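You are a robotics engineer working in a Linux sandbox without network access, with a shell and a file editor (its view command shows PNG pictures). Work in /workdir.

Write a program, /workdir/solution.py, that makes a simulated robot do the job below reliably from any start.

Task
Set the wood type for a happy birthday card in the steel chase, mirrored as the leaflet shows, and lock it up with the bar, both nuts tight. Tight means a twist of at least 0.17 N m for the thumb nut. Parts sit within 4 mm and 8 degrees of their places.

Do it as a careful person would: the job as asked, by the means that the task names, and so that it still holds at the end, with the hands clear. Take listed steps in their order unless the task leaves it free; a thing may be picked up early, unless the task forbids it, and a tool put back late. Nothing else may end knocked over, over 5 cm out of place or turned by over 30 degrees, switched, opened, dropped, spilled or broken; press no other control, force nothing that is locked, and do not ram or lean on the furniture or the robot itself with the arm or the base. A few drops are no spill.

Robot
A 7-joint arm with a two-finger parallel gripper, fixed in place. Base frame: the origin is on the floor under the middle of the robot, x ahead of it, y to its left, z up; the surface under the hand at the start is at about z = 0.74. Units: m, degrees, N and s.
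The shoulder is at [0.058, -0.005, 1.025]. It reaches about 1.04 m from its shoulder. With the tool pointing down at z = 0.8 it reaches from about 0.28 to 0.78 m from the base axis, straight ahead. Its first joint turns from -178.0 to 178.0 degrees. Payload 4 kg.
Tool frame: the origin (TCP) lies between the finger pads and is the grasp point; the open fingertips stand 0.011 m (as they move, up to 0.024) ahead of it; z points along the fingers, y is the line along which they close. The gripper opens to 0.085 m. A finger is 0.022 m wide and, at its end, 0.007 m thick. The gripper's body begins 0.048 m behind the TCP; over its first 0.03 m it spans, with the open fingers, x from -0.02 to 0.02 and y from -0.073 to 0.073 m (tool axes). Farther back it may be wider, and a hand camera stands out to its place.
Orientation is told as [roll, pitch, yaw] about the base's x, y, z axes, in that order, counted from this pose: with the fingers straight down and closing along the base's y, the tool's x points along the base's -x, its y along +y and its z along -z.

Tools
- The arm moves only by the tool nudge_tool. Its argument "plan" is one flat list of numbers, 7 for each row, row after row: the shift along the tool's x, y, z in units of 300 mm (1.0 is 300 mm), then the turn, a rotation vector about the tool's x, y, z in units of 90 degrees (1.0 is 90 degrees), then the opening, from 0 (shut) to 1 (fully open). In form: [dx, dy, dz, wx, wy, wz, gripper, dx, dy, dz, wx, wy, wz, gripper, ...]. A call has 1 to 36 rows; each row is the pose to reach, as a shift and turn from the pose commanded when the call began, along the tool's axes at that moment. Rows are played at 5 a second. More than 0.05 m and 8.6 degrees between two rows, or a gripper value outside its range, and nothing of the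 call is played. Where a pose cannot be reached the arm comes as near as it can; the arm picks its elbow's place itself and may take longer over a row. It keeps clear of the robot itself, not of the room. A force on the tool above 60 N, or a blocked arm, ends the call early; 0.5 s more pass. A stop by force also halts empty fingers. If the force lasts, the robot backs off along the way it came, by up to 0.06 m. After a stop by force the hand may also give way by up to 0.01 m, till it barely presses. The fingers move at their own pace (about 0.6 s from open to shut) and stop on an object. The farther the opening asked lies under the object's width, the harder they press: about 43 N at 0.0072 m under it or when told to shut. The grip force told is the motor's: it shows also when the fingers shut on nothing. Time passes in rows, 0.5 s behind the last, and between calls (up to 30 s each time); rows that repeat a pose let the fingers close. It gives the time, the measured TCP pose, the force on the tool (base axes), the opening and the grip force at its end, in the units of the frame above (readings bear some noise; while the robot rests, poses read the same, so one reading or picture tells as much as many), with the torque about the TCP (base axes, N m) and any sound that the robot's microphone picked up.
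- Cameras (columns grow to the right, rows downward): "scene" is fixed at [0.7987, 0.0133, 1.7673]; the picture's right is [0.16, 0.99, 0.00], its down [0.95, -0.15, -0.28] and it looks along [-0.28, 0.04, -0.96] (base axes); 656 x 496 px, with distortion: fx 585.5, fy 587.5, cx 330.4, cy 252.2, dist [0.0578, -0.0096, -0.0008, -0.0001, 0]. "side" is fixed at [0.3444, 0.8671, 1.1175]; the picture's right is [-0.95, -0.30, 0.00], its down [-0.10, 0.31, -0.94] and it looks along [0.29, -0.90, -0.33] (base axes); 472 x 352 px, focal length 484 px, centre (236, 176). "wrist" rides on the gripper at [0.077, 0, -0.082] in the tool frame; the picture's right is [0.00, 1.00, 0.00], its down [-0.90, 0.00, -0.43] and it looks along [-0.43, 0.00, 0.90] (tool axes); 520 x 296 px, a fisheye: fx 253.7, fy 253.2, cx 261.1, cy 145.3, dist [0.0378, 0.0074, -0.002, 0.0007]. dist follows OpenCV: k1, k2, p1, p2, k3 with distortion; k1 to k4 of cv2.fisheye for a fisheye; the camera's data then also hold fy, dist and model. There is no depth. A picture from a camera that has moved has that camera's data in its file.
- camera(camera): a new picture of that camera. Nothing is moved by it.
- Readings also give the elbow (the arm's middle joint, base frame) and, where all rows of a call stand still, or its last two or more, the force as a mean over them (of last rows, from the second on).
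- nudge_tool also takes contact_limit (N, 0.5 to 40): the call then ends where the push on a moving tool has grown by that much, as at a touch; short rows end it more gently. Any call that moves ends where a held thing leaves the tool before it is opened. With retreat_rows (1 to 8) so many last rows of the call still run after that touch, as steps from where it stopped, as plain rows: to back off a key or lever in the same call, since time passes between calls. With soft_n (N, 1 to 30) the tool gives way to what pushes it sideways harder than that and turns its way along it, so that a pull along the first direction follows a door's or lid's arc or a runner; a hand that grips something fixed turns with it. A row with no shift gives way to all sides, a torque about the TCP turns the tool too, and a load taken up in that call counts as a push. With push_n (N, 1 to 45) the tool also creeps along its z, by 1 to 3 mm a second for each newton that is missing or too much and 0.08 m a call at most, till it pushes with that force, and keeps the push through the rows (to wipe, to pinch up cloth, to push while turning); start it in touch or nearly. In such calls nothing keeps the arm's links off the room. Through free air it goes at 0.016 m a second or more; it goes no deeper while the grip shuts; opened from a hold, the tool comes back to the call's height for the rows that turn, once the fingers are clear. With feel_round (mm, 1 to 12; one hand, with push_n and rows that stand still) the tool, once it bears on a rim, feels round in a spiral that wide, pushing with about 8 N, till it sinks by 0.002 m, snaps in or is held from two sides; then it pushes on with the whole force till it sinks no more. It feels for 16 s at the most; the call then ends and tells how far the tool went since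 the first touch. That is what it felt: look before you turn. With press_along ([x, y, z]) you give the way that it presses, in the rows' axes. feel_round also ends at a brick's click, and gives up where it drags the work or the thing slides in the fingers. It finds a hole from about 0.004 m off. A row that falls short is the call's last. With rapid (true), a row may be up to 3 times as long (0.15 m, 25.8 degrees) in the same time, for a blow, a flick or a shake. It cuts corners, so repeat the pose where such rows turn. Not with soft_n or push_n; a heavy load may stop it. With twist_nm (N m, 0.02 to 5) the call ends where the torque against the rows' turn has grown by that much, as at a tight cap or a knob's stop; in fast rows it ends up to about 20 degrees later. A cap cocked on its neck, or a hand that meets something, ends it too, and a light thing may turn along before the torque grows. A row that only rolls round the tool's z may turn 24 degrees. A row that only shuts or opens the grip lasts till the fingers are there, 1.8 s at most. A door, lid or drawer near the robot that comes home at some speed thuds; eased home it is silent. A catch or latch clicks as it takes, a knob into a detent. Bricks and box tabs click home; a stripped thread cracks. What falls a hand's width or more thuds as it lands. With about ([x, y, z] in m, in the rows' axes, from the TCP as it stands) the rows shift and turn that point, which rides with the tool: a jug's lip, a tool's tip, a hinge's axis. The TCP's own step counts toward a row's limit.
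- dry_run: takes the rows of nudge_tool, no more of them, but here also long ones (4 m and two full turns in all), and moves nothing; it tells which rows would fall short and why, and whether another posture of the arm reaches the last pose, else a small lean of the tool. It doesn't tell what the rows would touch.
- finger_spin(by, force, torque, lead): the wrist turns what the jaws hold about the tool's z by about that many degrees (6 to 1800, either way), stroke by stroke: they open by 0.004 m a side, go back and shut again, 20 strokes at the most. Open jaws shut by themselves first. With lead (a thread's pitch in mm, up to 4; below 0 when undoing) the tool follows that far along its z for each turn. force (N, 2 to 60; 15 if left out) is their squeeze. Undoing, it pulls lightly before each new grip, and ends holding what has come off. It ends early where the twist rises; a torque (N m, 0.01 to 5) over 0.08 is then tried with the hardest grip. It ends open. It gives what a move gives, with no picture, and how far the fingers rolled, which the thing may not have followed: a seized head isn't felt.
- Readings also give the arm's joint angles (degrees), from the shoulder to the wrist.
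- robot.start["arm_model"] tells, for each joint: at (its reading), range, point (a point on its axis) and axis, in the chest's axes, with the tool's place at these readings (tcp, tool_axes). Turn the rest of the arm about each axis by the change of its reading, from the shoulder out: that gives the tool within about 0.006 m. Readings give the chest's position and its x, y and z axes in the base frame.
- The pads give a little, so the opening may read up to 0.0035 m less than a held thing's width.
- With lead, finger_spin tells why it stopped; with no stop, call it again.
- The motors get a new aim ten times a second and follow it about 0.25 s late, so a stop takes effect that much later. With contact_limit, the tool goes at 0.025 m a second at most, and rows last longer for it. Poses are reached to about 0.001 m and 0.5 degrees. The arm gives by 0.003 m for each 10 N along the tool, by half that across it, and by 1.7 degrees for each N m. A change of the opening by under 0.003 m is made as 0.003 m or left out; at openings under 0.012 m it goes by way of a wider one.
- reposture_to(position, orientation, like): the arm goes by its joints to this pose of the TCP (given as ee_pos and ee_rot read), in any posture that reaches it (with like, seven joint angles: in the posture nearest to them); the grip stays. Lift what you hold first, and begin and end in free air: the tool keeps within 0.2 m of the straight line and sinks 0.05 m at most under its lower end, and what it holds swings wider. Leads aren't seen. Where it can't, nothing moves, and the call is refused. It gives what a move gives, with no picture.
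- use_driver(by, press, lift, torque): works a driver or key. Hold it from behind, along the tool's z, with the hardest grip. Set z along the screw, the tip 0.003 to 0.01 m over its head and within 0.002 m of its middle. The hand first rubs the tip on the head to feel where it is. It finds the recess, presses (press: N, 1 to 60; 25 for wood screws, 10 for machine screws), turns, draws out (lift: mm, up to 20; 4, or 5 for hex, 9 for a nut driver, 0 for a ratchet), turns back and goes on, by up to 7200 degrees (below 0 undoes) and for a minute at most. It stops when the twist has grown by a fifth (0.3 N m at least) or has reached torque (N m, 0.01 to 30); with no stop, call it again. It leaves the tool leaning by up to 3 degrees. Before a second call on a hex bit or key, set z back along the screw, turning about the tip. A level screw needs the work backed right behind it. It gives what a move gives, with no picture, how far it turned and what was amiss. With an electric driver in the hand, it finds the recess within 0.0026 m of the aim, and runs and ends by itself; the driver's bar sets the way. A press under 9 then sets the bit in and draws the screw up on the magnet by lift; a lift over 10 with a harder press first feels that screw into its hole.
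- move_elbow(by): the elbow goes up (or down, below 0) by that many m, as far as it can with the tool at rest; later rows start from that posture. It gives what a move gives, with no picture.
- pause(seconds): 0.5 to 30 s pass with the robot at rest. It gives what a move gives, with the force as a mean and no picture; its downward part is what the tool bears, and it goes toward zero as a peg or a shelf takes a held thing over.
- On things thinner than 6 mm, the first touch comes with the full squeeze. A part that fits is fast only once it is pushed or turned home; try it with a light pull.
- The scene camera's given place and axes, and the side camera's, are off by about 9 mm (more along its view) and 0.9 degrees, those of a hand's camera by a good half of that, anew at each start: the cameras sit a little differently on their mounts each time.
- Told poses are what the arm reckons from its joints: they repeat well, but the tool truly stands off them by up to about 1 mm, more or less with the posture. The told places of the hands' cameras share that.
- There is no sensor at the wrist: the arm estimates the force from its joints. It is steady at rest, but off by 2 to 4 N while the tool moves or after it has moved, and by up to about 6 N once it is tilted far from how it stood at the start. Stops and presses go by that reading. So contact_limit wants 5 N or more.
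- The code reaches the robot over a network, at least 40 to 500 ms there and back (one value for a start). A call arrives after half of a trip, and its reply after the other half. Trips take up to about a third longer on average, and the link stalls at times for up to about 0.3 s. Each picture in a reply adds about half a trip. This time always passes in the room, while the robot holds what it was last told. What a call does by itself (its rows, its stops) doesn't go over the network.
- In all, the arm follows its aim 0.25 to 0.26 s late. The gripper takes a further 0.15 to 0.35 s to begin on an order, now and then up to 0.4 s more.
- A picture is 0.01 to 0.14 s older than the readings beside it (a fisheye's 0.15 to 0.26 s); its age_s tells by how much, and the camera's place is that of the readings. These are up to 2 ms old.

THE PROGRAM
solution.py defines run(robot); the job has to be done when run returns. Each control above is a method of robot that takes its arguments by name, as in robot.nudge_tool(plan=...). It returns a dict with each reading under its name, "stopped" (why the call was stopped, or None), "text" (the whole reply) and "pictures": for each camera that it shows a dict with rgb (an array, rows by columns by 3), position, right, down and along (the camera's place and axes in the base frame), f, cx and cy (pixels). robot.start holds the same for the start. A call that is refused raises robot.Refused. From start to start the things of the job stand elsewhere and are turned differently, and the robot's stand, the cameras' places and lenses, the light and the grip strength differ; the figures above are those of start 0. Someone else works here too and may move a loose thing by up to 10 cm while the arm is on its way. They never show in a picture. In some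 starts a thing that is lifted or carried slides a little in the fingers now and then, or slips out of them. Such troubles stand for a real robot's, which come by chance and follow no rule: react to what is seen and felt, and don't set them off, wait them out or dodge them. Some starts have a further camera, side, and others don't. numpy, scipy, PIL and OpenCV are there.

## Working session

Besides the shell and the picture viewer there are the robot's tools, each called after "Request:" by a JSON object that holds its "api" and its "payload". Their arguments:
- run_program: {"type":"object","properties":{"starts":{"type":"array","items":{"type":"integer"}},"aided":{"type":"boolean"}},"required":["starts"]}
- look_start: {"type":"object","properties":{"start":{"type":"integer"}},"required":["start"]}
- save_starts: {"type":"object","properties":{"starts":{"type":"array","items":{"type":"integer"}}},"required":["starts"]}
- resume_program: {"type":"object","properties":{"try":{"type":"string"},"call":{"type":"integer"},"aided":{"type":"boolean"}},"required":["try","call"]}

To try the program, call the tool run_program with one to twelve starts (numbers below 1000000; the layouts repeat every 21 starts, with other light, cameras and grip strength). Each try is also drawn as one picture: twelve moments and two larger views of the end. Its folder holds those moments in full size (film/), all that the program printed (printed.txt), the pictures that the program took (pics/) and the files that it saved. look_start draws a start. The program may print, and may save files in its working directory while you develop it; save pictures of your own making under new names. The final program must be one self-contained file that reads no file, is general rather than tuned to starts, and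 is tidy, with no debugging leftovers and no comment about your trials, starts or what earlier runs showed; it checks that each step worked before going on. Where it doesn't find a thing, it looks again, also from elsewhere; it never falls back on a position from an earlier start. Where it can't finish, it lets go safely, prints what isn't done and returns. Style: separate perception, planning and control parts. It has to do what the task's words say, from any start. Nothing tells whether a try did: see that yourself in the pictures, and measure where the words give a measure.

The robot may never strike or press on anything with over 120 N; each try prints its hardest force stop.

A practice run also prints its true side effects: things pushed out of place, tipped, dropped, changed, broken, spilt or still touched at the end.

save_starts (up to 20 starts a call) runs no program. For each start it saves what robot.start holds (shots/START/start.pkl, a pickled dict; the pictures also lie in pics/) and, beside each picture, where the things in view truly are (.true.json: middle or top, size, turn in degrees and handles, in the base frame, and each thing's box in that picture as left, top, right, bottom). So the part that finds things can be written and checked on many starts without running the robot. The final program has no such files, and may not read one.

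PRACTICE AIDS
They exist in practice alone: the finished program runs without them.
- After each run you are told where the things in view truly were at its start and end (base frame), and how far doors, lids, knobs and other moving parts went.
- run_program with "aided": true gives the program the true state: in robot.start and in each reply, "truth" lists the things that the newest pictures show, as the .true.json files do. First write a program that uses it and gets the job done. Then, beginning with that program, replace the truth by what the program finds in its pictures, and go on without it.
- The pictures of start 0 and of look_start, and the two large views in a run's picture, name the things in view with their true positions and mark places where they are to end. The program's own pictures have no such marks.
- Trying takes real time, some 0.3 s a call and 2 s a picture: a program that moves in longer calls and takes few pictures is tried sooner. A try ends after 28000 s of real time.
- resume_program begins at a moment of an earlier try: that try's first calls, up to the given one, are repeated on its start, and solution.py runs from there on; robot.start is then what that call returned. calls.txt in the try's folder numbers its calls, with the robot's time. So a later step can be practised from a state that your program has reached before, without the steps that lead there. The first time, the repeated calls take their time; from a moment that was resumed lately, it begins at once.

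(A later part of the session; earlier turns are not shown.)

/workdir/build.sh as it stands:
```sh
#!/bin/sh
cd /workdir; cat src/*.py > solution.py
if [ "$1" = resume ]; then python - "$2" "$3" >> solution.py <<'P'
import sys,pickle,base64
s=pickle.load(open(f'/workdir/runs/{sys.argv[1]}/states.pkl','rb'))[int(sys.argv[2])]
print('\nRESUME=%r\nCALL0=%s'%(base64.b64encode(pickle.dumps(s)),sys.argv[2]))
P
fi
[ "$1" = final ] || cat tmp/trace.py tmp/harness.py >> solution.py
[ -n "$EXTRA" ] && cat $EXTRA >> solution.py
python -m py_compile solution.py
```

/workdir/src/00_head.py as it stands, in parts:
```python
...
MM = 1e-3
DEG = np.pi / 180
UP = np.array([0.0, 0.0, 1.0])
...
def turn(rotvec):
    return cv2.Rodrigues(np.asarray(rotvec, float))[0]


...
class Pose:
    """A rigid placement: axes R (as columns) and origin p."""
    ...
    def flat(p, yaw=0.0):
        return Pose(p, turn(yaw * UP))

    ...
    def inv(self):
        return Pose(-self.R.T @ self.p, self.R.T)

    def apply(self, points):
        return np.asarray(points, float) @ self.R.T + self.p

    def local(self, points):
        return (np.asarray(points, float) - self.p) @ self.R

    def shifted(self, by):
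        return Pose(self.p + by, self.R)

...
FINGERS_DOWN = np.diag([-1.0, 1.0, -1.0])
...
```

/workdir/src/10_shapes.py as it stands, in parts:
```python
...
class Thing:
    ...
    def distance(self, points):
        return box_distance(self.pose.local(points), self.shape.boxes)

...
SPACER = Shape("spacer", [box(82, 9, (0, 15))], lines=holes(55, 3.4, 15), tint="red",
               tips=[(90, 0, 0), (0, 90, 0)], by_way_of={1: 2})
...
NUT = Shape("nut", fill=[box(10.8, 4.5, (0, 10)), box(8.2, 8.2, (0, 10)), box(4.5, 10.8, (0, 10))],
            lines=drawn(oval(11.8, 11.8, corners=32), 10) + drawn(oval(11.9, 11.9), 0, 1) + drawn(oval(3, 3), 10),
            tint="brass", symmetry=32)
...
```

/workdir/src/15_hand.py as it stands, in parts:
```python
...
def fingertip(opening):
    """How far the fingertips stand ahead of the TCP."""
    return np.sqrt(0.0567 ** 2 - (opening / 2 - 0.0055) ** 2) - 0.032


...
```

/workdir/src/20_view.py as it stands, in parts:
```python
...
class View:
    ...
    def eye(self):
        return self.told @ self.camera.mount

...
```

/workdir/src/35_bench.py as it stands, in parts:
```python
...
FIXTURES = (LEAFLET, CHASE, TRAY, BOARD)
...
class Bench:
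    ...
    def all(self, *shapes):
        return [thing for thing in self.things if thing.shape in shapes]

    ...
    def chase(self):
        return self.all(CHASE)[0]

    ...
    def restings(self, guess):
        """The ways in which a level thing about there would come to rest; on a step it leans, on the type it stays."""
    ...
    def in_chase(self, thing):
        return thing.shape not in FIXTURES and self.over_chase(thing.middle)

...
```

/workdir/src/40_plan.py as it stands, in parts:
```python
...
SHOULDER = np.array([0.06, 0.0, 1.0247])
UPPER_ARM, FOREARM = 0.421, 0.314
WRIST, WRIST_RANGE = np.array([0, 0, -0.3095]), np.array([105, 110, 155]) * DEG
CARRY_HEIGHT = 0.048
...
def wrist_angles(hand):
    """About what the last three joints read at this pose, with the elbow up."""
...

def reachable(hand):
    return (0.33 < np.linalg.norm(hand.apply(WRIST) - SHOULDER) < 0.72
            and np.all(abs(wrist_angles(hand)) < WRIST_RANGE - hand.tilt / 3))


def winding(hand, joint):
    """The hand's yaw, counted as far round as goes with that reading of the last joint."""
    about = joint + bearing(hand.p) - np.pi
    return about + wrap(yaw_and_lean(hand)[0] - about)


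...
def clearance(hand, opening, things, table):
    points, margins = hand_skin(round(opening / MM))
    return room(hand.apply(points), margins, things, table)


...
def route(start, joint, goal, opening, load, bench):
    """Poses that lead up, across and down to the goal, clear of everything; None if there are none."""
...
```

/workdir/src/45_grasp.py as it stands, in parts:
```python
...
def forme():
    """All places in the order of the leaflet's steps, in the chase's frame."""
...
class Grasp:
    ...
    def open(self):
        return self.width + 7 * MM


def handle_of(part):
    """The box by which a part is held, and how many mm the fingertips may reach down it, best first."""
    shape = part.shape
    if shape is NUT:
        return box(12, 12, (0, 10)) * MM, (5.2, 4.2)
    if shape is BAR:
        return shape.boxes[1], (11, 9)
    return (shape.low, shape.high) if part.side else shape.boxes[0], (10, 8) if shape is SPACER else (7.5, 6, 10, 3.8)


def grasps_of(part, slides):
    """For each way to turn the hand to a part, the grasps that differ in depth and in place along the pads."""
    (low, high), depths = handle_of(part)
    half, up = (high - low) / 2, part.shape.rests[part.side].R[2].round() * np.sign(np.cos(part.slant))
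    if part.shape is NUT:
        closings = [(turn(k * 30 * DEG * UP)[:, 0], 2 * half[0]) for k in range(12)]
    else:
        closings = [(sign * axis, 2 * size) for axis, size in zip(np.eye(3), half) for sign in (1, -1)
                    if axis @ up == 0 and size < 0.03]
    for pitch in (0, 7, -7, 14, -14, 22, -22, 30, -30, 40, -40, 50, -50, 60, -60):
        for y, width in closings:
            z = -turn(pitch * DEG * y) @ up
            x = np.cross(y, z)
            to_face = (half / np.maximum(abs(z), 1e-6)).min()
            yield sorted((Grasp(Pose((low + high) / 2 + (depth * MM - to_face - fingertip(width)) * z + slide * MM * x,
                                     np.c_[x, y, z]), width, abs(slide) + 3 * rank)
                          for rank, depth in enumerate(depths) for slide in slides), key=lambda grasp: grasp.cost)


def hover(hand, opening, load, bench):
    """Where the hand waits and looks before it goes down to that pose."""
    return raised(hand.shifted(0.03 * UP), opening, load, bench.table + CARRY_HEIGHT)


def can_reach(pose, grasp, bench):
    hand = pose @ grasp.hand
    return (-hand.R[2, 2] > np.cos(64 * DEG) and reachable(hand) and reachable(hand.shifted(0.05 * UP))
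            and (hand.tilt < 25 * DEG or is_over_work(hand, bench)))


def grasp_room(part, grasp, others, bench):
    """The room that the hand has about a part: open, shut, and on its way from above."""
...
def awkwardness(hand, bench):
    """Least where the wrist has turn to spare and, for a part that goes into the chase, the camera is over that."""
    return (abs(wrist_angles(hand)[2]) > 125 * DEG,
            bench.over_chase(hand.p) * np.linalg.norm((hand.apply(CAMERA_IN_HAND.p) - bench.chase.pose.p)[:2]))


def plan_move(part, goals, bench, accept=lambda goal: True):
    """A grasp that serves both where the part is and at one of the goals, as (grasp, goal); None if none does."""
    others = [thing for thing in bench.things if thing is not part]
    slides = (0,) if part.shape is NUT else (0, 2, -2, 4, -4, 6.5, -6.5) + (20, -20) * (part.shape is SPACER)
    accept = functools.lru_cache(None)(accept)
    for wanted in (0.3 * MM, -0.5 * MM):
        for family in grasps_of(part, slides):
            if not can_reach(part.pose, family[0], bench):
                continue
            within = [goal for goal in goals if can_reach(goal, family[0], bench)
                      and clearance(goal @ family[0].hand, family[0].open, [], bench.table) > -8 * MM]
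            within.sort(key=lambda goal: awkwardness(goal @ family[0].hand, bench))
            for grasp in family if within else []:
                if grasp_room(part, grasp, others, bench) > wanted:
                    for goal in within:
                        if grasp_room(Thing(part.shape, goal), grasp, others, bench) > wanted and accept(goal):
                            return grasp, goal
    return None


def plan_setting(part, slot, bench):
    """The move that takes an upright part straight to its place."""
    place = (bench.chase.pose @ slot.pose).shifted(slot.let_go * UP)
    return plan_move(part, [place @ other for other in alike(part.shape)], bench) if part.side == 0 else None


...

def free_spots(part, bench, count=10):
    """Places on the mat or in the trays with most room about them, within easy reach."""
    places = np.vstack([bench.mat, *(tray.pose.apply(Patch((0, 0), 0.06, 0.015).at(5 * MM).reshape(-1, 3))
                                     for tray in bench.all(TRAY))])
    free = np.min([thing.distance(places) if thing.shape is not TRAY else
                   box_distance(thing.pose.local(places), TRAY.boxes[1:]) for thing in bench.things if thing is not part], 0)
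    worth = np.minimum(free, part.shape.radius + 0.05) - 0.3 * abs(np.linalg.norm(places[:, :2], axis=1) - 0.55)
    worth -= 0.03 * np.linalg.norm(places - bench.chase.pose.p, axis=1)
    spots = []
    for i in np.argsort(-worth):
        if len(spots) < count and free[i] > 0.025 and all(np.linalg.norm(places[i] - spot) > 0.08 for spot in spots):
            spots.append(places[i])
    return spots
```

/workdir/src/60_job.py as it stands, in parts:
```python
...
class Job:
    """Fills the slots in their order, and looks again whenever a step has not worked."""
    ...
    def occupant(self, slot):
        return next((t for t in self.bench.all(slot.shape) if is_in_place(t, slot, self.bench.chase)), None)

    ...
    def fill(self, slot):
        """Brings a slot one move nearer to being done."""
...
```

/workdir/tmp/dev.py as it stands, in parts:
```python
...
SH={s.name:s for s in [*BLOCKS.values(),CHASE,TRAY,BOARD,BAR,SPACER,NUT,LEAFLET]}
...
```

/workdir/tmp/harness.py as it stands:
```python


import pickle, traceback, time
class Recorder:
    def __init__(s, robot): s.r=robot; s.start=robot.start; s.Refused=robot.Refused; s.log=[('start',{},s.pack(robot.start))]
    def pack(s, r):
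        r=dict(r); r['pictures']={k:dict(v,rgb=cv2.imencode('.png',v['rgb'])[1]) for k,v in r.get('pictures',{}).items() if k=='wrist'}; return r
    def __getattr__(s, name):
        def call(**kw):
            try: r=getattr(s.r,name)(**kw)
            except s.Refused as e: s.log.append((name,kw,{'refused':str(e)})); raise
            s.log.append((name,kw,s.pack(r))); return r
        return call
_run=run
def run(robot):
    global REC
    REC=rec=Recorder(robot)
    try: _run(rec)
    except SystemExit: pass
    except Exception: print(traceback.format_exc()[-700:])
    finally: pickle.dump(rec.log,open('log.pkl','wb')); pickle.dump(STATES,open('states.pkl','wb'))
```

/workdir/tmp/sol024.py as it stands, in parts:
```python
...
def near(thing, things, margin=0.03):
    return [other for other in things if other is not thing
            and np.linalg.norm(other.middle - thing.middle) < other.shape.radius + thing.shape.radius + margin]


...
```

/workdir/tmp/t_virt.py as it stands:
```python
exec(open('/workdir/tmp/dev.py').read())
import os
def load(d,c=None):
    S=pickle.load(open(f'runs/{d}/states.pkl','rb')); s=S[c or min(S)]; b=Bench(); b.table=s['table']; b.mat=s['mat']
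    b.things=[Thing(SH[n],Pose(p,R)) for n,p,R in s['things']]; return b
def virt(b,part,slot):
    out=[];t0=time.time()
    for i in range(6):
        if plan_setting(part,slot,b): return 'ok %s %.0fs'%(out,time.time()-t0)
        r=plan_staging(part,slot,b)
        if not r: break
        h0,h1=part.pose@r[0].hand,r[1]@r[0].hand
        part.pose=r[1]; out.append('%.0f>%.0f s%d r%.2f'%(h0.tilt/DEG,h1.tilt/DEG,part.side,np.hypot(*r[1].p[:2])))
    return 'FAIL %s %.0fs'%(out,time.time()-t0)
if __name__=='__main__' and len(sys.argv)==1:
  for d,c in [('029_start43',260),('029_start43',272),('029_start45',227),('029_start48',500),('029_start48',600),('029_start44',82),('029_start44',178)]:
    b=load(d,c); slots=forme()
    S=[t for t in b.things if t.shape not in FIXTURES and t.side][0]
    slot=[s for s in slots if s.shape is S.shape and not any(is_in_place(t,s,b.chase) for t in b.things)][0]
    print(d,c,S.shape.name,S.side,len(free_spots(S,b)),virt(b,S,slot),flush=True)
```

```bash
cd /workdir && cat > tmp/t_up.py <<'E'
exec(open('/workdir/tmp/dev.py').read())
for r in (0.42,0.5,0.56,0.62,0.7):
  for pitch in (50,60,-40,-30):
    out=[]
    for k in range(9):
        yaw=np.pi-k*22.5*DEG
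        R=turn(yaw*UP)@turn([0,pitch*DEG,0])@FINGERS_DOWN
        hand=Pose([r,0,0.7615],R)@Pose([0,0,-fingertip(.034)+0.0075])
        out.append('%.2f %4.0f%4.0f%5.0f'%(np.linalg.norm(hand.apply(WRIST)-SHOULDER),*(wrist_angles(hand)/DEG)))
    print(r,pitch,'|'.join(out))
E
python tmp/t_up.py; grep -h "picked" runs/02[1-8]*/trace.txt | awk '{for(i=1;i<=NF;i++) if($i=="tilt" && $(i+1)>25) print}' | cut -c1-170 | head -20
```

```text
0.42 50 0.12   -0-131   -0|0.17  -42 -81  -39|0.26  104  52  160|0.35   69  51 -176|0.44   46  61 -163|0.51   31  74 -161|0.57   20  85 -164|0.60   10  92 -171|0.61    0  95  180
0.42 60 0.13   -0-164   -0|0.18  126  90  126|0.28   97  60  154|0.38   67  60  180|0.47   46  71 -167|0.54   33  84 -162|0.60   22  96 -164|0.64   11 105 -171|0.65    0 108  180
0.42 -40 0.57   -0  82   -0|0.56   -9  80   -9|0.53  -19  73  -17|0.48  -30  63  -22|0.42  -45  52  -21|0.34  -69  42  -11|0.26 -108  42   11|0.19   33 -60 -157|0.15    0 -81  180
0.42 -30 0.52   -0  68   -0|0.51   -8  67  -10|0.49  -17  61  -19|0.45  -28  53  -26|0.40  -42  43  -29|0.33  -66  33  -23|0.27 -106  29   -4|0.22   32 -36 -172|0.20    0 -43  180
0.5 50 0.20   -0 -84   -0|0.24  -38 -66  -17|0.32  103  51  177|0.42   68  54 -163|0.51   46  67 -153|0.59   33  83 -153|0.64   22  97 -158|0.68   12 108 -167|0.69    0 112  180
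0.5 60 0.19   -0-114   -0|0.23  -44 -84  -28|0.33  101  61  169|0.43   69  63 -169|0.53   49  76 -157|0.61   36  93 -154|0.68   25 110 -156|0.72   15 125 -165|0.73    0 133  180
0.5 -40 0.65   -0  96   -0|0.64  -10  93  -12|0.61  -19  84  -23|0.56  -30  72  -30|0.49  -43  58  -32|0.41  -65  45  -26|0.33 -101  39   -9|0.26   36 -46 -174|0.23    0 -53  180
0.5 -30 0.60   -0  81   -0|0.59   -8  78  -13|0.57  -17  71  -24|0.52  -26  61  -33|0.47  -38  49  -40|0.41  -57  37  -40|0.35  -90  27  -29|0.30   42 -25  171|0.28    0 -27  180
0.56 50 0.26   -0 -67   -0|0.29  -38 -57   -7|0.37  101  48 -172|0.47   67  56 -153|0.56   46  72 -146|0.64   34  90 -146|0.70   24 109 -151|0.74   16 134 -159|0.75    0 136  180
0.56 60 0.24   -0 -93   -0|0.28  -41 -75  -16|0.37  102  60  180|0.48   70  65 -160|0.58   50  81 -149|0.67   38 101 -145|0.73   33 130 -141|0.77   20 140 -157|0.79    0 143  180
0.56 -40 0.71   -0 111   -0|0.70  -11 106  -15|0.66  -20  94  -27|0.61  -30  79  -35|0.54  -42  63  -39|0.46  -61  47  -37|0.38  -95  37  -22|0.32   40 -37  176|0.29    0 -41  180
0.56 -30 0.66   -0  92   -0|0.65   -8  89  -15|0.63  -17  80  -28|0.58  -25  69  -39|0.53  -36  55  -47|0.46  -51  40  -51|0.40  -77  27  -47|0.36 -123  19  -26|0.34    0 -17  180
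0.62 50 0.32   -0 -54   -0|0.35  -40 -48    2|0.43   97  46 -160|0.52   64  58 -144|0.62   46  77 -138|0.70   35 100 -137|0.76   30 127 -139|0.80   17 134 -158|0.81    0 136  180
0.62 60 0.30   -0 -77   -0|0.33  -39 -66   -6|0.42  101  58 -170|0.53   69  67 -151|0.63   51  86 -140|0.72   43 113 -132|0.79   36 133 -137|0.83   21 140 -156|0.85    0 143  180
0.62 -40 0.77   -0 129   -0|0.76  -13 127  -21|0.72  -22 111  -35|0.67  -30  88  -42|0.60  -40  69  -47|0.52  -57  50  -47|0.44  -86  36  -36|0.38 -133  30  -15|0.35    0 -31  180
0.62 -30 0.72   -0 109   -0|0.71   -9 104  -17|0.69  -17  92  -32|0.64  -24  77  -44|0.58  -33  61  -54|0.52  -45  45  -61|0.46  -64  29  -63|0.41 -100  15  -52|0.40    0  -9  180
0.7 50 0.39   -0 -40    0|0.42  134  39 -166|0.50   89  44 -144|0.59   60  62 -130|0.69   46  87 -125|0.77   41 116 -121|0.84   31 127 -137|0.88   17 134 -157|0.89    0 137  180
0.7 60 0.37   -0 -61   -0|0.41  -41 -56    4|0.49   98  55 -156|0.60   68  69 -138|0.71   53  95 -125|0.80   49 121 -121|0.87   38 132 -135|0.91   22 141 -155|0.93    0 144  180
0.7 -40 0.85   -0 129   -0|0.84  -14 127  -21|0.80  -25 121  -41|0.75  -33 112  -59|0.67  -39  79  -58|0.59  -51  56  -60|0.51  -73  36  -55|0.45 -116  23  -36|0.43    0 -19  180
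0.7 -30 0.80   -0 121   -0|0.79  -10 120  -21|0.76  -19 115  -41|0.72  -24  95  -54|0.66  -31  72  -63|0.60  -39  52  -73|0.54  -50  34  -82|0.49  -62  16  -92|0.48    0   2  180
   #310 picked at 641.0 253.6 747.1 side 2 slant 0 w 34.0 open 33.8 grasp 22.0 0.0 21.2 tilt 68 j 16.5 56.6 8.9 68.8 -35.1 58.1 -75.7
   #262 picked at 659.7 222.6 756.7 side 0 slant 0 w 34.0 open 33.9 grasp -9.0 0.0 38.7 tilt 30 j -9.3 60.5 -31.5 70.0 -3.8 49.4 84.7
   #266 picked at 773.0 176.8 746.6 side 2 slant 0 w 34.0 open 34.0 grasp 22.4 0.0 7.4 tilt 83 j 17.6 68.2 9.9 37.5 -7.6 67.9 -13.9
   #277 picked at 509.7 -210.2 746.7 side 2 slant 0 w 34.0 open 34.0 grasp 22.0 0.0 21.2 tilt 68 j -26.2 47.8 21.7 93.3 -45.2 57.9 -42.8
   #263 picked at 720.8 358.9 756.3 side 0 slant 0 w 34.0 open 33.8 grasp -9.0 0.0 38.7 tilt 30 j 10.5 76.2 -28.4 27.8 -2.2 72.9 81.9
   #633 picked at 641.6 253.2 746.5 side 2 slant 0 w 34.0 open 34.0 grasp 22.0 0.0 21.2 tilt 68 j 17.7 56.8 11.6 68.7 -37.5 59.0 -74.3
   #362 picked at 580.9 -245.3 757.4 side 1 slant 12 w 34.0 open 33.9 grasp -25.6 0.0 20.5 tilt 68 j -24.6 49.8 11.9 77.5 -22.9 55.7 -74.4
   #73 picked at 720.4 103.6 757.7 side 0 slant 5 w 18.0 open 18.0 grasp -9.9 0.0 28.6 tilt 30 j -7.7 62.4 -11.6 55.3 -16.6 62.8 94.7
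   #99 picked at 647.9 273.3 754.1 side 0 slant 0 w 34.0 open 34.0 grasp 9.0 0.0 38.7 tilt 30 j 1.1 58.1 -19.2 70.4 -17.8 48.7 91.0
   #155 picked at 489.8 -76.2 762.9 side 4 slant 0 w 21.5 open 21.5 grasp 0.0 -34.0 10.2 tilt 90 j -3.9 34.7 9.4 106.5 -8.4 39.3 -12.0
   #167 picked at 510.9 -209.4 757.0 side 4 slant 0 w 21.5 open 21.5 grasp 0.0 -32.7 23.4 tilt 68 j -28.7 45.4 17.8 92.2 -40.6 58.6 -46.8
   #405 picked at 495.0 -184.9 757.0 side 3 slant 0 w 21.5 open 21.5 grasp 0.0 34.0 10.2 tilt 90 j -24.1 38.7 -1.6 99.1 1.7 42.2 6.1
   #417 picked at 451.0 -315.5 757.0 side 3 slant 0 w 21.5 open 21.5 grasp 0.0 32.7 23.4 tilt 68 j -45.0 45.8 13.5 90.2 -36.7 58.1 -49.1
   #522 picked at 538.1 -188.2 750.7 side 2 slant 0 w 34.0 open 34.0 grasp 26.8 0.0 10.2 tilt 90 j -18.6 43.8 5.2 91.0 -5.2 45.4 0.4
   #534 picked at 510.6 -209.6 750.7 side 2 slant 0 w 34.0 open 34.0 grasp 25.6 0.0 20.5 tilt 68 j -30.7 46.4 14.1 92.5 -39.0 55.8 -47.5
   #731 picked at 396.2 27.0 753.7 side 2 slant 13 w 34.0 open 34.0 grasp 26.3 0.0 3.6 tilt 76 j 20.2 30.5 10.4 123.1 5.8 30.1 1.3
   #743 picked at 511.8 -210.1 750.7 side 2 slant 0 w 34.0 open 34.0 grasp 25.6 0.0 20.5 tilt 68 j -26.5 47.0 20.8 92.8 -44.0 58.2 -44.8
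   #130 picked at 460.5 71.8 762.4 side 4 slant 0 w 21.5 open 21.6 grasp 0.0 -34.0 10.2 tilt 90 j 15.8 32.3 8.2 112.1 -7.2 36.1 -16.7
   #215 picked at 391.1 239.8 757.0 side 4 slant 0 w 21.5 open 21.6 grasp 0.0 -32.7 23.4 tilt 68 j 41.7 38.9 -16.5 108.7 41.8 50.1 38.3
   #246 picked at 394.5 317.6 756.4 side 3 slant 0 w 21.5 open 21.6 grasp 0.0 32.7 23.4 tilt 68 j 42.8 36.3 -20.3 116.9 64.1 35.0 62.1
```

```bash
cd /workdir && python - <<'E'
p='src/45_grasp.py'; s=open(p).read()
old=s[s.index("def plan_move("):s.index("def plan_setting(")]
new='''def plan_move(part, goals, bench, accept=lambda goal: True):
    """A grasp that serves both where the part is and at one of the goals, as (grasp, goal); None if none does."""
    others, refused = [thing for thing in bench.things if thing is not part], []
    for wanted in (0.3 * MM, -0.5 * MM):
        for family in grasps_of(part):
            if not can_reach(part.pose, family[0], bench):
                continue
            within = [goal for goal in goals if goal not in refused and can_reach(goal, family[0], bench)
                      and clearance(goal @ family[0].hand, family[0].open, [], bench.table) > -8 * MM]
            within.sort(key=lambda goal: awkwardness(goal @ family[0].hand, bench))
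            takes = (grasp for grasp in family if within and grasp_room(part, grasp, others, bench) > wanted)
            for grasp, goal in ((grasp, goal) for grasp in takes for goal in within):
                if goal not in refused and grasp_room(Thing(part.shape, goal), grasp, others, bench) > wanted:
                    if accept(goal):
                        return grasp, goal
                    refused.append(goal)
    return None


'''
s=s.replace(old,new)
s=s.replace('''def grasps_of(part, slides):''','''def grasps_of(part):''')
s=s.replace('''    if part.shape is NUT:
        closings = [(turn(k * 30 * DEG * UP)[:, 0], 2 * half[0]) for k in range(12)]
    else:
''','''    if part.shape is NUT:
        slides, closings = (0,), [(turn(k * 30 * DEG * UP)[:, 0], 2 * half[0]) for k in range(12)]
    else:
        slides = (0, 2, -2, 4, -4, 6.5, -6.5) + (20, -20) * (part.shape is SPACER)
''')
s=s.replace("count=10):","count=6):")
open(p,'w').write(s)
p='src/40_plan.py'; s=open(p).read()
s=s.replace("WRIST, WRIST_RANGE = np.array([0, 0, -0.3095]), np.array([105, 110, 155]) * DEG","WRIST = np.array([0, 0, -0.3095])")
old=s[s.index("def reachable(hand):"):s.index("def winding(")]
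new='''def reachable(hand):
    """Whether the joints have play to spare at this pose. A hand that is laid far over needs more of the last one's."""
    limits = np.array([105, 110, 155]) * DEG + np.array([-0.5, 0, 0.18]) * hand.tilt
    return 0.33 < np.linalg.norm(hand.apply(WRIST) - SHOULDER) < 0.72 and np.all(abs(wrist_angles(hand)) < limits)


'''
s=s.replace(old,new)
open(p,'w').write(s)
E
timeout 570 python tmp/t_virt.py
```

```text
029_start43 260 A 5 6 ok ['8>60 s1 r0.54', '0>0 s1 r0.55', '30>60 s0 r0.54'] 1s
029_start43 272 A 1 6 ok ['0>0 s1 r0.55', '30>60 s0 r0.54'] 1s
029_start45 227 P 1 6 ok ['32>60 s0 r0.53'] 0s
029_start48 500 Y 5 6 ok ['30>60 s1 r0.49', '0>0 s1 r0.50', '30>60 s0 r0.49'] 1s
029_start48 600 Y 5 6 ok ['30>60 s1 r0.46', '0>0 s1 r0.49', '30>60 s0 r0.49'] 1s
029_start44 82 spacer 1 6 ok ['8>0 s1 r0.45', '30>60 s2 r0.44', '30>60 s0 r0.45'] 1s
029_start44 178 spacer 1 6 ok ['8>0 s1 r0.46', '30>60 s2 r0.36', '30>60 s0 r0.47'] 0s
```

```bash
cd /workdir && cat > tmp/t_cov.py <<'E'
import sys; ARG=sys.argv[1:]; sys.argv.append('x')
exec(open('/workdir/tmp/t_virt.py').read())
class FS:
    def __init__(s,b): s.b=b; s.log=[]
    def go(s,part,g,goal):
        h0,h1=part.pose@g.hand,goal@g.hand; load=Thing(part.shape,g.hand.inv()); s.b.things.remove(part)
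        r=route(hover(h0,g.open,load,s.b),wrist_angles(h0)[2],hover(h1,g.width,load,s.b),g.width,load,s.b); s.b.things.append(part)
        s.log.append('%s%s %.0f>%.0f'%('' if r is not None else 'NOROUTE ',part.shape.name,h0.tilt/DEG,h1.tilt/DEG))
    def set_in(s,part,g,goal,slot): s.go(part,g,goal); part.pose=goal.shifted(-slot.let_go*UP)
    def shift(s,part,g,goal): s.go(part,g,goal); part.pose=goal
rng=np.random.default_rng(int(ARG[0])); D=[d for d in sorted(os.listdir('runs')) if d[:3] in('024','027','028','029')]
T0=time.time(); n=0; fails=[]
while time.time()-T0<float(ARG[1]):
    d=D[rng.integers(len(D))]; b=load(d)
    if len(b.things)<26: continue
    j=Job.__new__(Job); j.bench=b; j.slots=forme(); j.tight=set(); j.setter=FS(b)
    k=rng.choice([0,0,*range(1,16),16,17,18])
    for s in j.slots[:k]:
        t=[t for t in b.all(s.shape) if not b.in_chase(t)][0]; t.pose=b.chase.pose@s.pose
    slot=j.slots[k]; part=[t for t in b.all(slot.shape) if not b.in_chase(t)][0]; b.things.remove(part)
    side=rng.choice([0,0,0,1,2,3,4,5]) if slot.row else rng.choice([0,0,1]) if slot.shape is SPACER else 0
    for _ in range(50):
        u=rng.random(); p=part.middle*(1-u)+u*(b.chase.pose@slot.pose).p+rng.normal(0,0.04,3)
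        g=Thing(part.shape,Pose.flat([*p[:2],b.table],rng.uniform(0,6.3))@part.shape.rests[side])
        R=b.restings(g)[:1]
        if R and R[0].slant<35*DEG and all(o.distance(R[0].pose.apply(part.shape.points)).min()>-1*MM and R[0].distance(o.pose.apply(o.shape.points)).min()>-1*MM for o in near(R[0],b.things)): break
    else: continue
    b.things.append(R[0]); desc='%s k%d %s side%d slant%.0f at %s'%(d,k,part.shape.name,side,R[0].slant/DEG,(b.chase.pose.local(R[0].middle)*1e3).round()); snap=[(t.shape.name,t.pose.p,t.pose.R) for t in b.things]
    others=[t for t in b.all(slot.shape) if not b.in_chase(t) and t is not R[0]]
    if others: b.things.remove(others[0]); b.things.append(others[0])
    t0=time.time(); res='LOOP'
    try:
        for i in range(12):
            todo=[s for s in j.slots[:k+1] if not j.occupant(s)]
            if not todo: res='ok'; break
            j.fill(todo[0])
    except Trouble as e: res='FAIL'
    n+=1
    if res!='ok' or len(j.setter.log)>4 or time.time()-t0>25 or 'NOROUTE' in str(j.setter.log):
        print(res,desc,j.setter.log,'%.0fs'%(time.time()-t0),flush=True); fails.append((d,k,snap))
print(n,'cases'); pickle.dump(fails,open(f'tmp/cov{ARG[0]}.pkl','wb'))
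E
(OMP_NUM_THREADS=1 timeout 570 python tmp/t_cov.py 1 420 > tmp/o1.txt 2>&1 &); OMP_NUM_THREADS=1 timeout 570 python tmp/t_cov.py 2 440 > tmp/o2.txt 2>&1; cat tmp/o1.txt tmp/o2.txt | cut -c1-220
```

```text
ok 027_start31 k9 A side4 slant0 at [ -8. 101.  17.] ['A 30>60', 'A 30>30', 'A 50>50'] 34s
ok 027_start31 k12 T side2 slant0 at [ 20. 137.  11.] ['T 0>0', 'T 30>60', 'T 30>30', 'T 40>40'] 45s
FAIL 027_start34 k18 nut side0 slant0 at [-112.  -13.   11.] [] 13s
ok 027_start31 k11 H side0 slant0 at [-114.   96.   12.] ['H 0>0', 'H 40>40'] 33s
ok 029_start48 k9 A side5 slant14 at [276. -21.  21.] ['A 14>0', 'A 30>60', 'A 0>0', 'A 30>60', 'A 0>0'] 1s
FAIL 027_start35 k18 nut side0 slant21 at [38. 91. 10.] [] 8s
ok 027_start35 k8 Y side5 slant0 at [182. 144.  12.] ['Y 0>0', 'Y 30>60', 'Y 0>0', 'Y 30>60', 'Y 0>0'] 2s
ok 027_start36 k9 A side5 slant0 at [-48. -61.  18.] ['A 0>0', 'A 30>60', 'A 0>0', 'A 30>60', 'A 0>0'] 1s
ok 024_start26 k15 B side5 slant0 at [311. 274.  12.] ['B 14>14', 'B 30>60', 'B 0>0', 'B 30>60', 'B 0>0'] 1s
ok 029_start45 k7 * side5 slant0 at [-17. -36.  18.] ['* 0>0', '* 30>60', '* 0>0', '* 30>60', '* 0>0'] 2s
297 cases
ok 027_start27 k0 spacer side1 slant3 at [ 15. 110.  27.] ['spacer 3>0', 'spacer 30>60', 'spacer 0>0', 'spacer 30>60', 'spacer 0>0'] 1s
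ok 027_start27 k7 * side5 slant0 at [120.  34.  18.] ['* 0>0', '* 30>60', '* 0>0', '* 30>60', '* 0>0'] 2s
ok 027_start35 k11 H side5 slant0 at [ 95. -11.  27.] ['H 0>0', 'H 30>60', 'H 0>0', 'H 30>60', 'H 0>0'] 2s
ok 027_start28 k0 spacer side1 slant5 at [-38.  87.  22.] ['spacer 5>0', 'spacer 30>60', 'spacer 0>0', 'spacer 30>60', 'spacer 0>0'] 1s
ok 027_start36 k7 * side5 slant17 at [170. 120.  18.] ['* 17>0', '* 30>60', '* 0>0', '* 30>60', '* 0>0'] 1s
ok 027_start31 k13 R side2 slant0 at [168.  27.  11.] ['R 30>60', 'R 30>30', 'R 30>30'] 31s
ok 027_start31 k15 B side5 slant0 at [331. -29.  16.] ['B 0>0', 'B 30>60', 'B 30>30', 'B 50>40', 'B 30>30', 'B 22>22'] 31s
ok 027_start31 k3 P side5 slant0 at [-97.  96.  12.] ['P 30>60', 'P 0>0', 'P 22>22'] 29s
ok 027_start31 k3 P side4 slant0 at [-94. 112.  17.] ['P 0>0', 'P 0>0', 'P 22>22'] 46s
ok 027_start24 k7 * side5 slant0 at [252.   2.  17.] ['* 0>0', '* 30>60', '* 0>0', '* 30>60', '* 0>0'] 2s
ok 027_start24 k7 * side5 slant0 at [225.  71.  17.] ['* 0>0', '* 30>60', '* 0>0', '* 30>60', '* 0>0'] 2s
ok 027_start35 k15 B side5 slant0 at [273.  25.  16.] ['B 0>0', 'B 30>60', 'B 0>0', 'B 30>60', 'B 0>0'] 2s
ok 027_start28 k0 spacer side1 slant9 at [ 3. 99. 32.] ['spacer 9>0', 'spacer 30>60', 'spacer 0>0', 'spacer 30>60', 'spacer 0>0'] 1s
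ok 027_start31 k3 P side1 slant0 at [-63. 128.  11.] ['P 0>0', 'P 0>0', 'P 22>22'] 46s
261 cases
```

```bash
cd /workdir && python - <<'E'
p='src/45_grasp.py'; s=open(p).read()
old=s[s.index("    if part.shape is NUT:\n        slides"):s.index("    for pitch in (0, 7")]
new='''    slides = (0, 2, -2, 4, -4, 6.5, -6.5) + (20, -20) * (part.shape is SPACER)
    if part.shape is NUT:
        closings = [(turn(k * 15 * DEG * UP)[:, 0], 2 * half[0]) for k in range(24)]
    else:
        closings = [(sign * axis, 2 * size) for axis, size in zip(np.eye(3), half) for sign in (1, -1)
                    if axis @ up == 0 and size < 0.03]
'''
s=s.replace(old,new).replace("(5.2, 4.2)","(5.2, 4.2, 3)")
open(p,'w').write(s)
E
cat > tmp/t_v.py <<'E'
import sys; sys.argv.append('x')
exec(open('/workdir/tmp/t_virt.py').read())
F=pickle.load(open('tmp/cov1.pkl','rb'))
for d,k,snap in F:
    if k!=18: continue
    b=load(d); b.things=[Thing(SH[n],Pose(p,R)) for n,p,R in snap]; S=b.things[-1]; slot=forme()[k]
    t0=time.time(); r=plan_setting(S,slot,b); print(d,r and (r[0].hand.p*1e3,(S.pose@r[0].hand).tilt/DEG),time.time()-t0)
    print([(t.shape.name,(b.chase.pose.local(t.middle)*1e3).round()) for t in near(S,b.things,0)])
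b=load('027_start31'); print([(t.shape.name,t.pose.p.round(2),round(t.heading/DEG)) for t in b.all(*FIXTURES)],np.array(free_spots(b.things[-1],b)))
for slot in forme()[:16]:
    S=[t for t in b.all(slot.shape) if not b.in_chase(t)][0]; t0=time.time(); r=plan_setting(S,slot,b); h=r[1]@r[0].hand
    print(slot.name,'%.0f'%(h.tilt/DEG),wrist_angles(h)/DEG,'%.2f'%np.linalg.norm(h.apply(WRIST)-SHOULDER),'%.1f'%(time.time()-t0)); S.pose=b.chase.pose@slot.pose
E
timeout 500 python tmp/t_v.py
```

```text
027_start34 (array([-11.46,  -3.07,  29.02]), np.float64(21.999999999999996)) 49.211323499679565
[('chase', array([ 0., -0., 11.])), ('board', array([-223.,  -31.,    7.])), ('bar', array([ -0., -48.,  16.]))]
027_start35 (array([ 4.24, 15.81, 27.62]), np.float64(29.822102932405137)) 29.626519441604614
[('chase', array([ 0., -0., 11.])), ('board', array([ 19., 139.,   7.])), ('bar', array([ -0., -48.,  16.])), ('spacer', array([-0.,  7., 13.]))]
[('chase', array([0.52, 0.05, 0.74]), -65), ('leaflet', array([0.27, 0.13, 0.75]), -91), ('tray', array([ 0.65, -0.22,  0.74]), 90), ('tray', array([0.65, 0.32, 0.74]), 90), ('board', array([0.75, 0.05, 0.74]), 90)] [[ 0.45  0.32  0.74]
 [ 0.48 -0.21  0.74]
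 [ 0.42  0.24  0.74]
 [ 0.45 -0.14  0.74]
 [ 0.61  0.15  0.74]
 [ 0.39 -0.21  0.74]]
the spacer 30 [-27.41  62.38 142.61] 0.54 3.8
* in the top row 14 [ 2.3  62.43  6.81] 0.56 5.5
Y in the top row 30 [-29.49  61.72 138.3 ] 0.54 7.4
P in the top row 22 [-23.19  56.62 133.37] 0.54 5.7Traceback (most recent call last):
  File "/workdir/tmp/t_v.py", line 11, in <module>
    S=[t for t in b.all(slot.shape) if not b.in_chase(t)][0]; t0=time.time(); r=plan_setting(S,slot,b); h=r[1]@r[0].hand
                                                                                                          ~^^^
TypeError: 'NoneType' object is not subscriptable
```

```bash
cd /workdir && grep "picked" runs/027_start31/trace.txt | cut -c1-160; cat runs/027_start31/printed.txt; ls runs/027_start31/film runs/027_start31/pics | head -30
```

```text
   #73 picked at 720.4 103.6 757.7 side 0 slant 5 w 18.0 open 18.0 grasp -9.9 0.0 28.6 tilt 30 j -7.7 62.4 -11.6 55.3 -16.6 62.8 94.7
   #85 picked at 649.2 -171.6 754.3 side 0 slant 0 w 28.0 open 28.0 grasp 0.0 -12.8 34.8 tilt 14 j -9.3 69.7 19.9 34.7 -14.2 90.7 20.2
   #99 picked at 647.9 273.3 754.1 side 0 slant 0 w 34.0 open 34.0 grasp 9.0 0.0 38.7 tilt 30 j 1.1 58.1 -19.2 70.4 -17.8 48.7 91.0
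   #113 picked at 588.2 377.0 754.2 side 0 slant 0 w 34.0 open 34.0 grasp 11.5 0.0 38.6 tilt 22 j 19.1 53.0 -12.1 75.8 -14.6 42.0 71.2
   #127 picked at 661.9 -282.3 754.4 side 0 slant 0 w 21.5 open 21.6 grasp 0.0 0.0 37.3 tilt 0 j -27.4 62.4 -6.4 48.6 6.1 69.5 124.2
   #138 picked at 483.0 -209.1 751.6 side 0 slant 0 w 34.0 open 34.0 grasp 4.8 0.0 37.8 tilt 14 j -11.0 50.3 27.4 83.5 -21.2 65.9 17.3
   #152 picked at 587.6 -225.0 754.4 side 0 slant 0 w 34.0 open 34.0 grasp 5.4 0.0 37.4 tilt 7 j -26.7 52.3 0.5 71.7 -7.6 59.8 124.2
   #168 picked at 713.4 -271.5 754.4 side 0 slant 0 w 34.0 open 34.0 grasp -6.5 0.0 36.3 tilt 0 j -17.5 73.0 28.6 26.1 -27.3 83.9 -33.0
   #214 picked at 591.5 272.8 754.1 side 0 slant 0 w 34.0 open 34.0 grasp -2.0 0.0 36.3 tilt 0 j 41.5 54.6 30.0 71.8 -28.1 60.5 -97.2
   #228 picked at 651.6 376.7 754.1 side 0 slant 0 w 34.0 open 34.0 grasp 0.0 0.0 36.3 tilt 0 j 39.5 70.1 29.3 33.7 -27.9 80.0 -110.4
   #343 picked at 772.8 -131.8 749.7 side 0 slant 0 w 21.5 open 21.6 grasp 0.0 3.3 37.1 tilt 7 j -12.5 66.1 -4.8 41.4 3.7 65.6 5.6
   #355 picked at 448.2 312.4 749.2 side 0 slant 0 w 21.5 open 21.6 grasp 0.0 0.0 37.3 tilt 0 j 16.6 49.1 -37.3 93.7 36.7 49.9 60.0
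   #369 picked at 648.0 324.4 754.6 side 0 slant 0 w 34.0 open 34.0 grasp 2.0 0.0 36.3 tilt 0 j 20.5 65.4 -25.2 46.1 24.1 72.3 49.2
   #383 picked at 588.3 324.3 754.6 side 0 slant 0 w 34.0 open 34.0 grasp 2.0 0.0 36.3 tilt 0 j 20.1 58.1 -25.5 63.8 24.2 63.0 43.7
   #398 picked at 479.6 -208.7 749.8 side 0 slant 0 w 34.0 open 34.0 grasp -2.0 0.0 36.3 tilt 0 j -2.6 44.3 37.6 102.1 -35.8 46.2 -104.0
   #478 picked at 450.5 313.8 749.6 side 0 slant 0 w 34.0 open 34.0 grasp -2.0 0.0 36.3 tilt 0 j 58.2 45.7 32.3 95.4 -31.2 48.0 -108.1
   #492 picked at 708.2 324.7 754.4 side 0 slant 0 w 34.0 open 34.0 grasp 5.4 0.0 37.4 tilt 7 j 19.9 71.0 -15.3 30.6 8.3 75.8 60.7
   #506 picked at 587.7 -173.1 754.5 side 0 slant 0 w 34.0 open 34.0 grasp 2.0 0.0 36.3 tilt 0 j -27.0 49.1 -15.4 80.9 14.9 51.8 98.9
   #521 picked at 711.2 272.4 754.4 side 0 slant 0 w 34.0 open 34.0 grasp -6.5 0.0 36.3 tilt 0 j 28.9 70.9 29.8 31.6 -28.3 81.4 -104.8
   #535 picked at 649.1 -227.7 754.4 side 0 slant 0 w 34.0 open 34.0 grasp 2.0 0.0 36.3 tilt 0 j -13.9 57.8 16.9 60.2 -15.5 64.0 -11.1
   #555 picked at 772.8 51.0 762.2 side 0 slant 0 w 38.8 open 40.0 grasp 0.0 4.3 32.1 tilt 7 j 6.1 63.3 5.4 45.8 -4.8 64.2 -2.7
   #568 picked at 706.0 -92.3 747.3 side 0 slant 20 w 24.0 open 24.8 grasp 0.0 0.0 29.1 tilt 0 j -22.6 66.4 -14.7 46.3 -5.8 73.0 107.0
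   #668 picked at 687.5 160.0 746.7 side 0 slant 22 w 24.0 open 24.4 grasp 0.0 0.0 30.1 tilt 0 j 8.7 48.5 -12.7 90.0 35.4 23.5 48.8
#133 staged P
#197 H in the top row trouble: it does not go down
#237 Y in the bottom row trouble: the hand has no room
#244 Y in the bottom row trouble: the hand has no room
#251 Y in the bottom row trouble: the hand has no room
#349 staged Y
#400 H in the bottom row trouble: the chase has moved
The type is set and locked up, and both nuts are tight.
runs/027_start31/film:
00_0s.png
01_49s.png
02_98s.png
03_149s.png
04_209s.png
05_327s.png
06_538s.png
07_744s.png
08_971s.png
09_1136s.png
10_1329s.png
11_1533s.png

runs/027_start31/pics:
000_scene.json
000_scene.png
000_side.json
000_side.png
000_wrist.json
000_wrist.png
005_wrist.json
005_wrist.png
007_wrist.json
007_wrist.png
010_wrist.json
010_wrist.png
012_wrist.json
012_wrist.png
014_wrist.json
```

View /workdir/runs/027_start31/film.png

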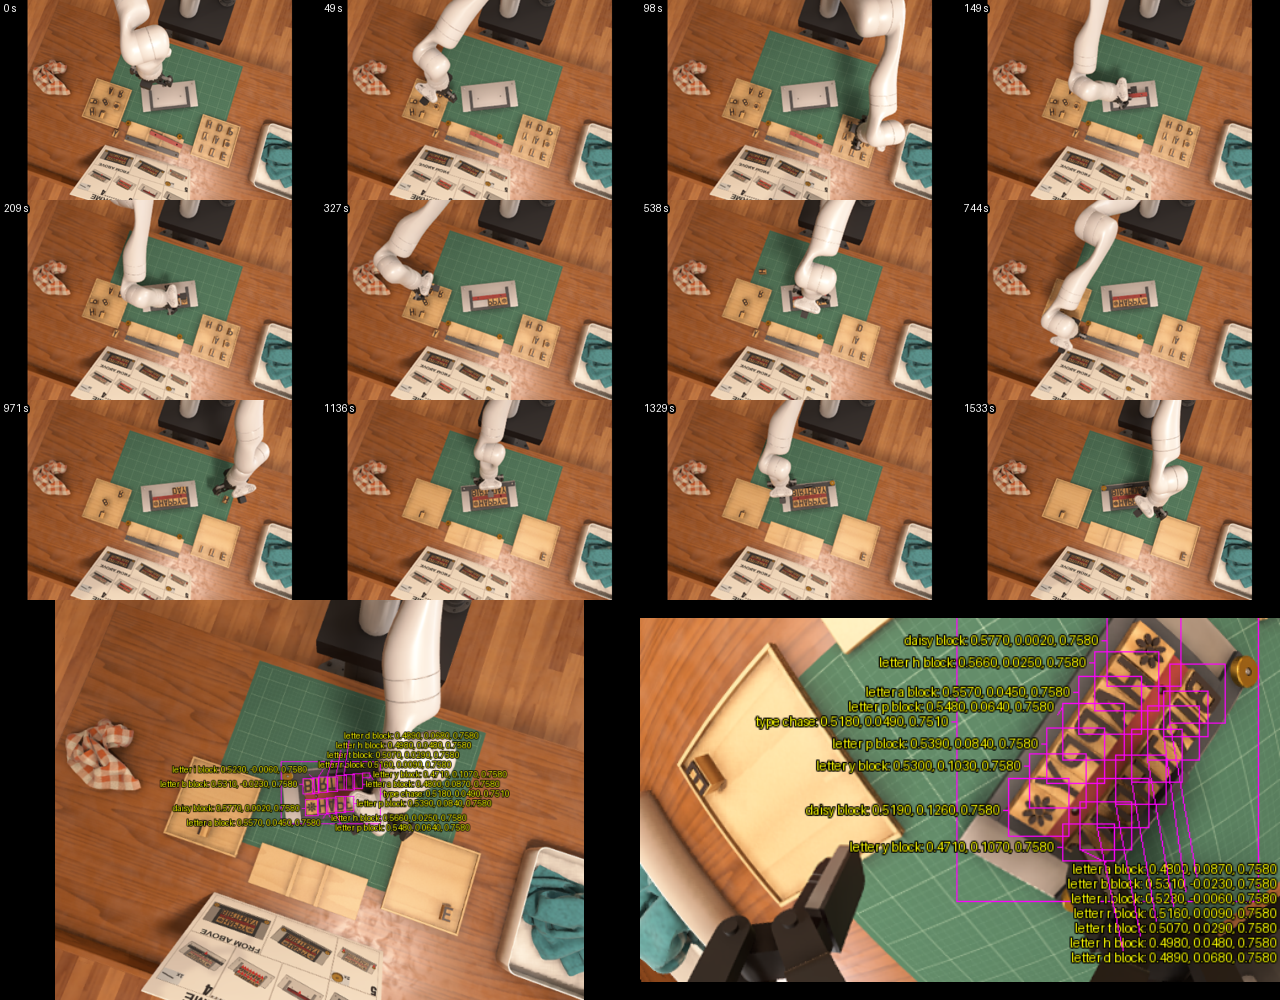

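```bash
cd /workdir && EXTRA=tmp/x_drop2.py ./build.sh
```

```text
(no output)
```

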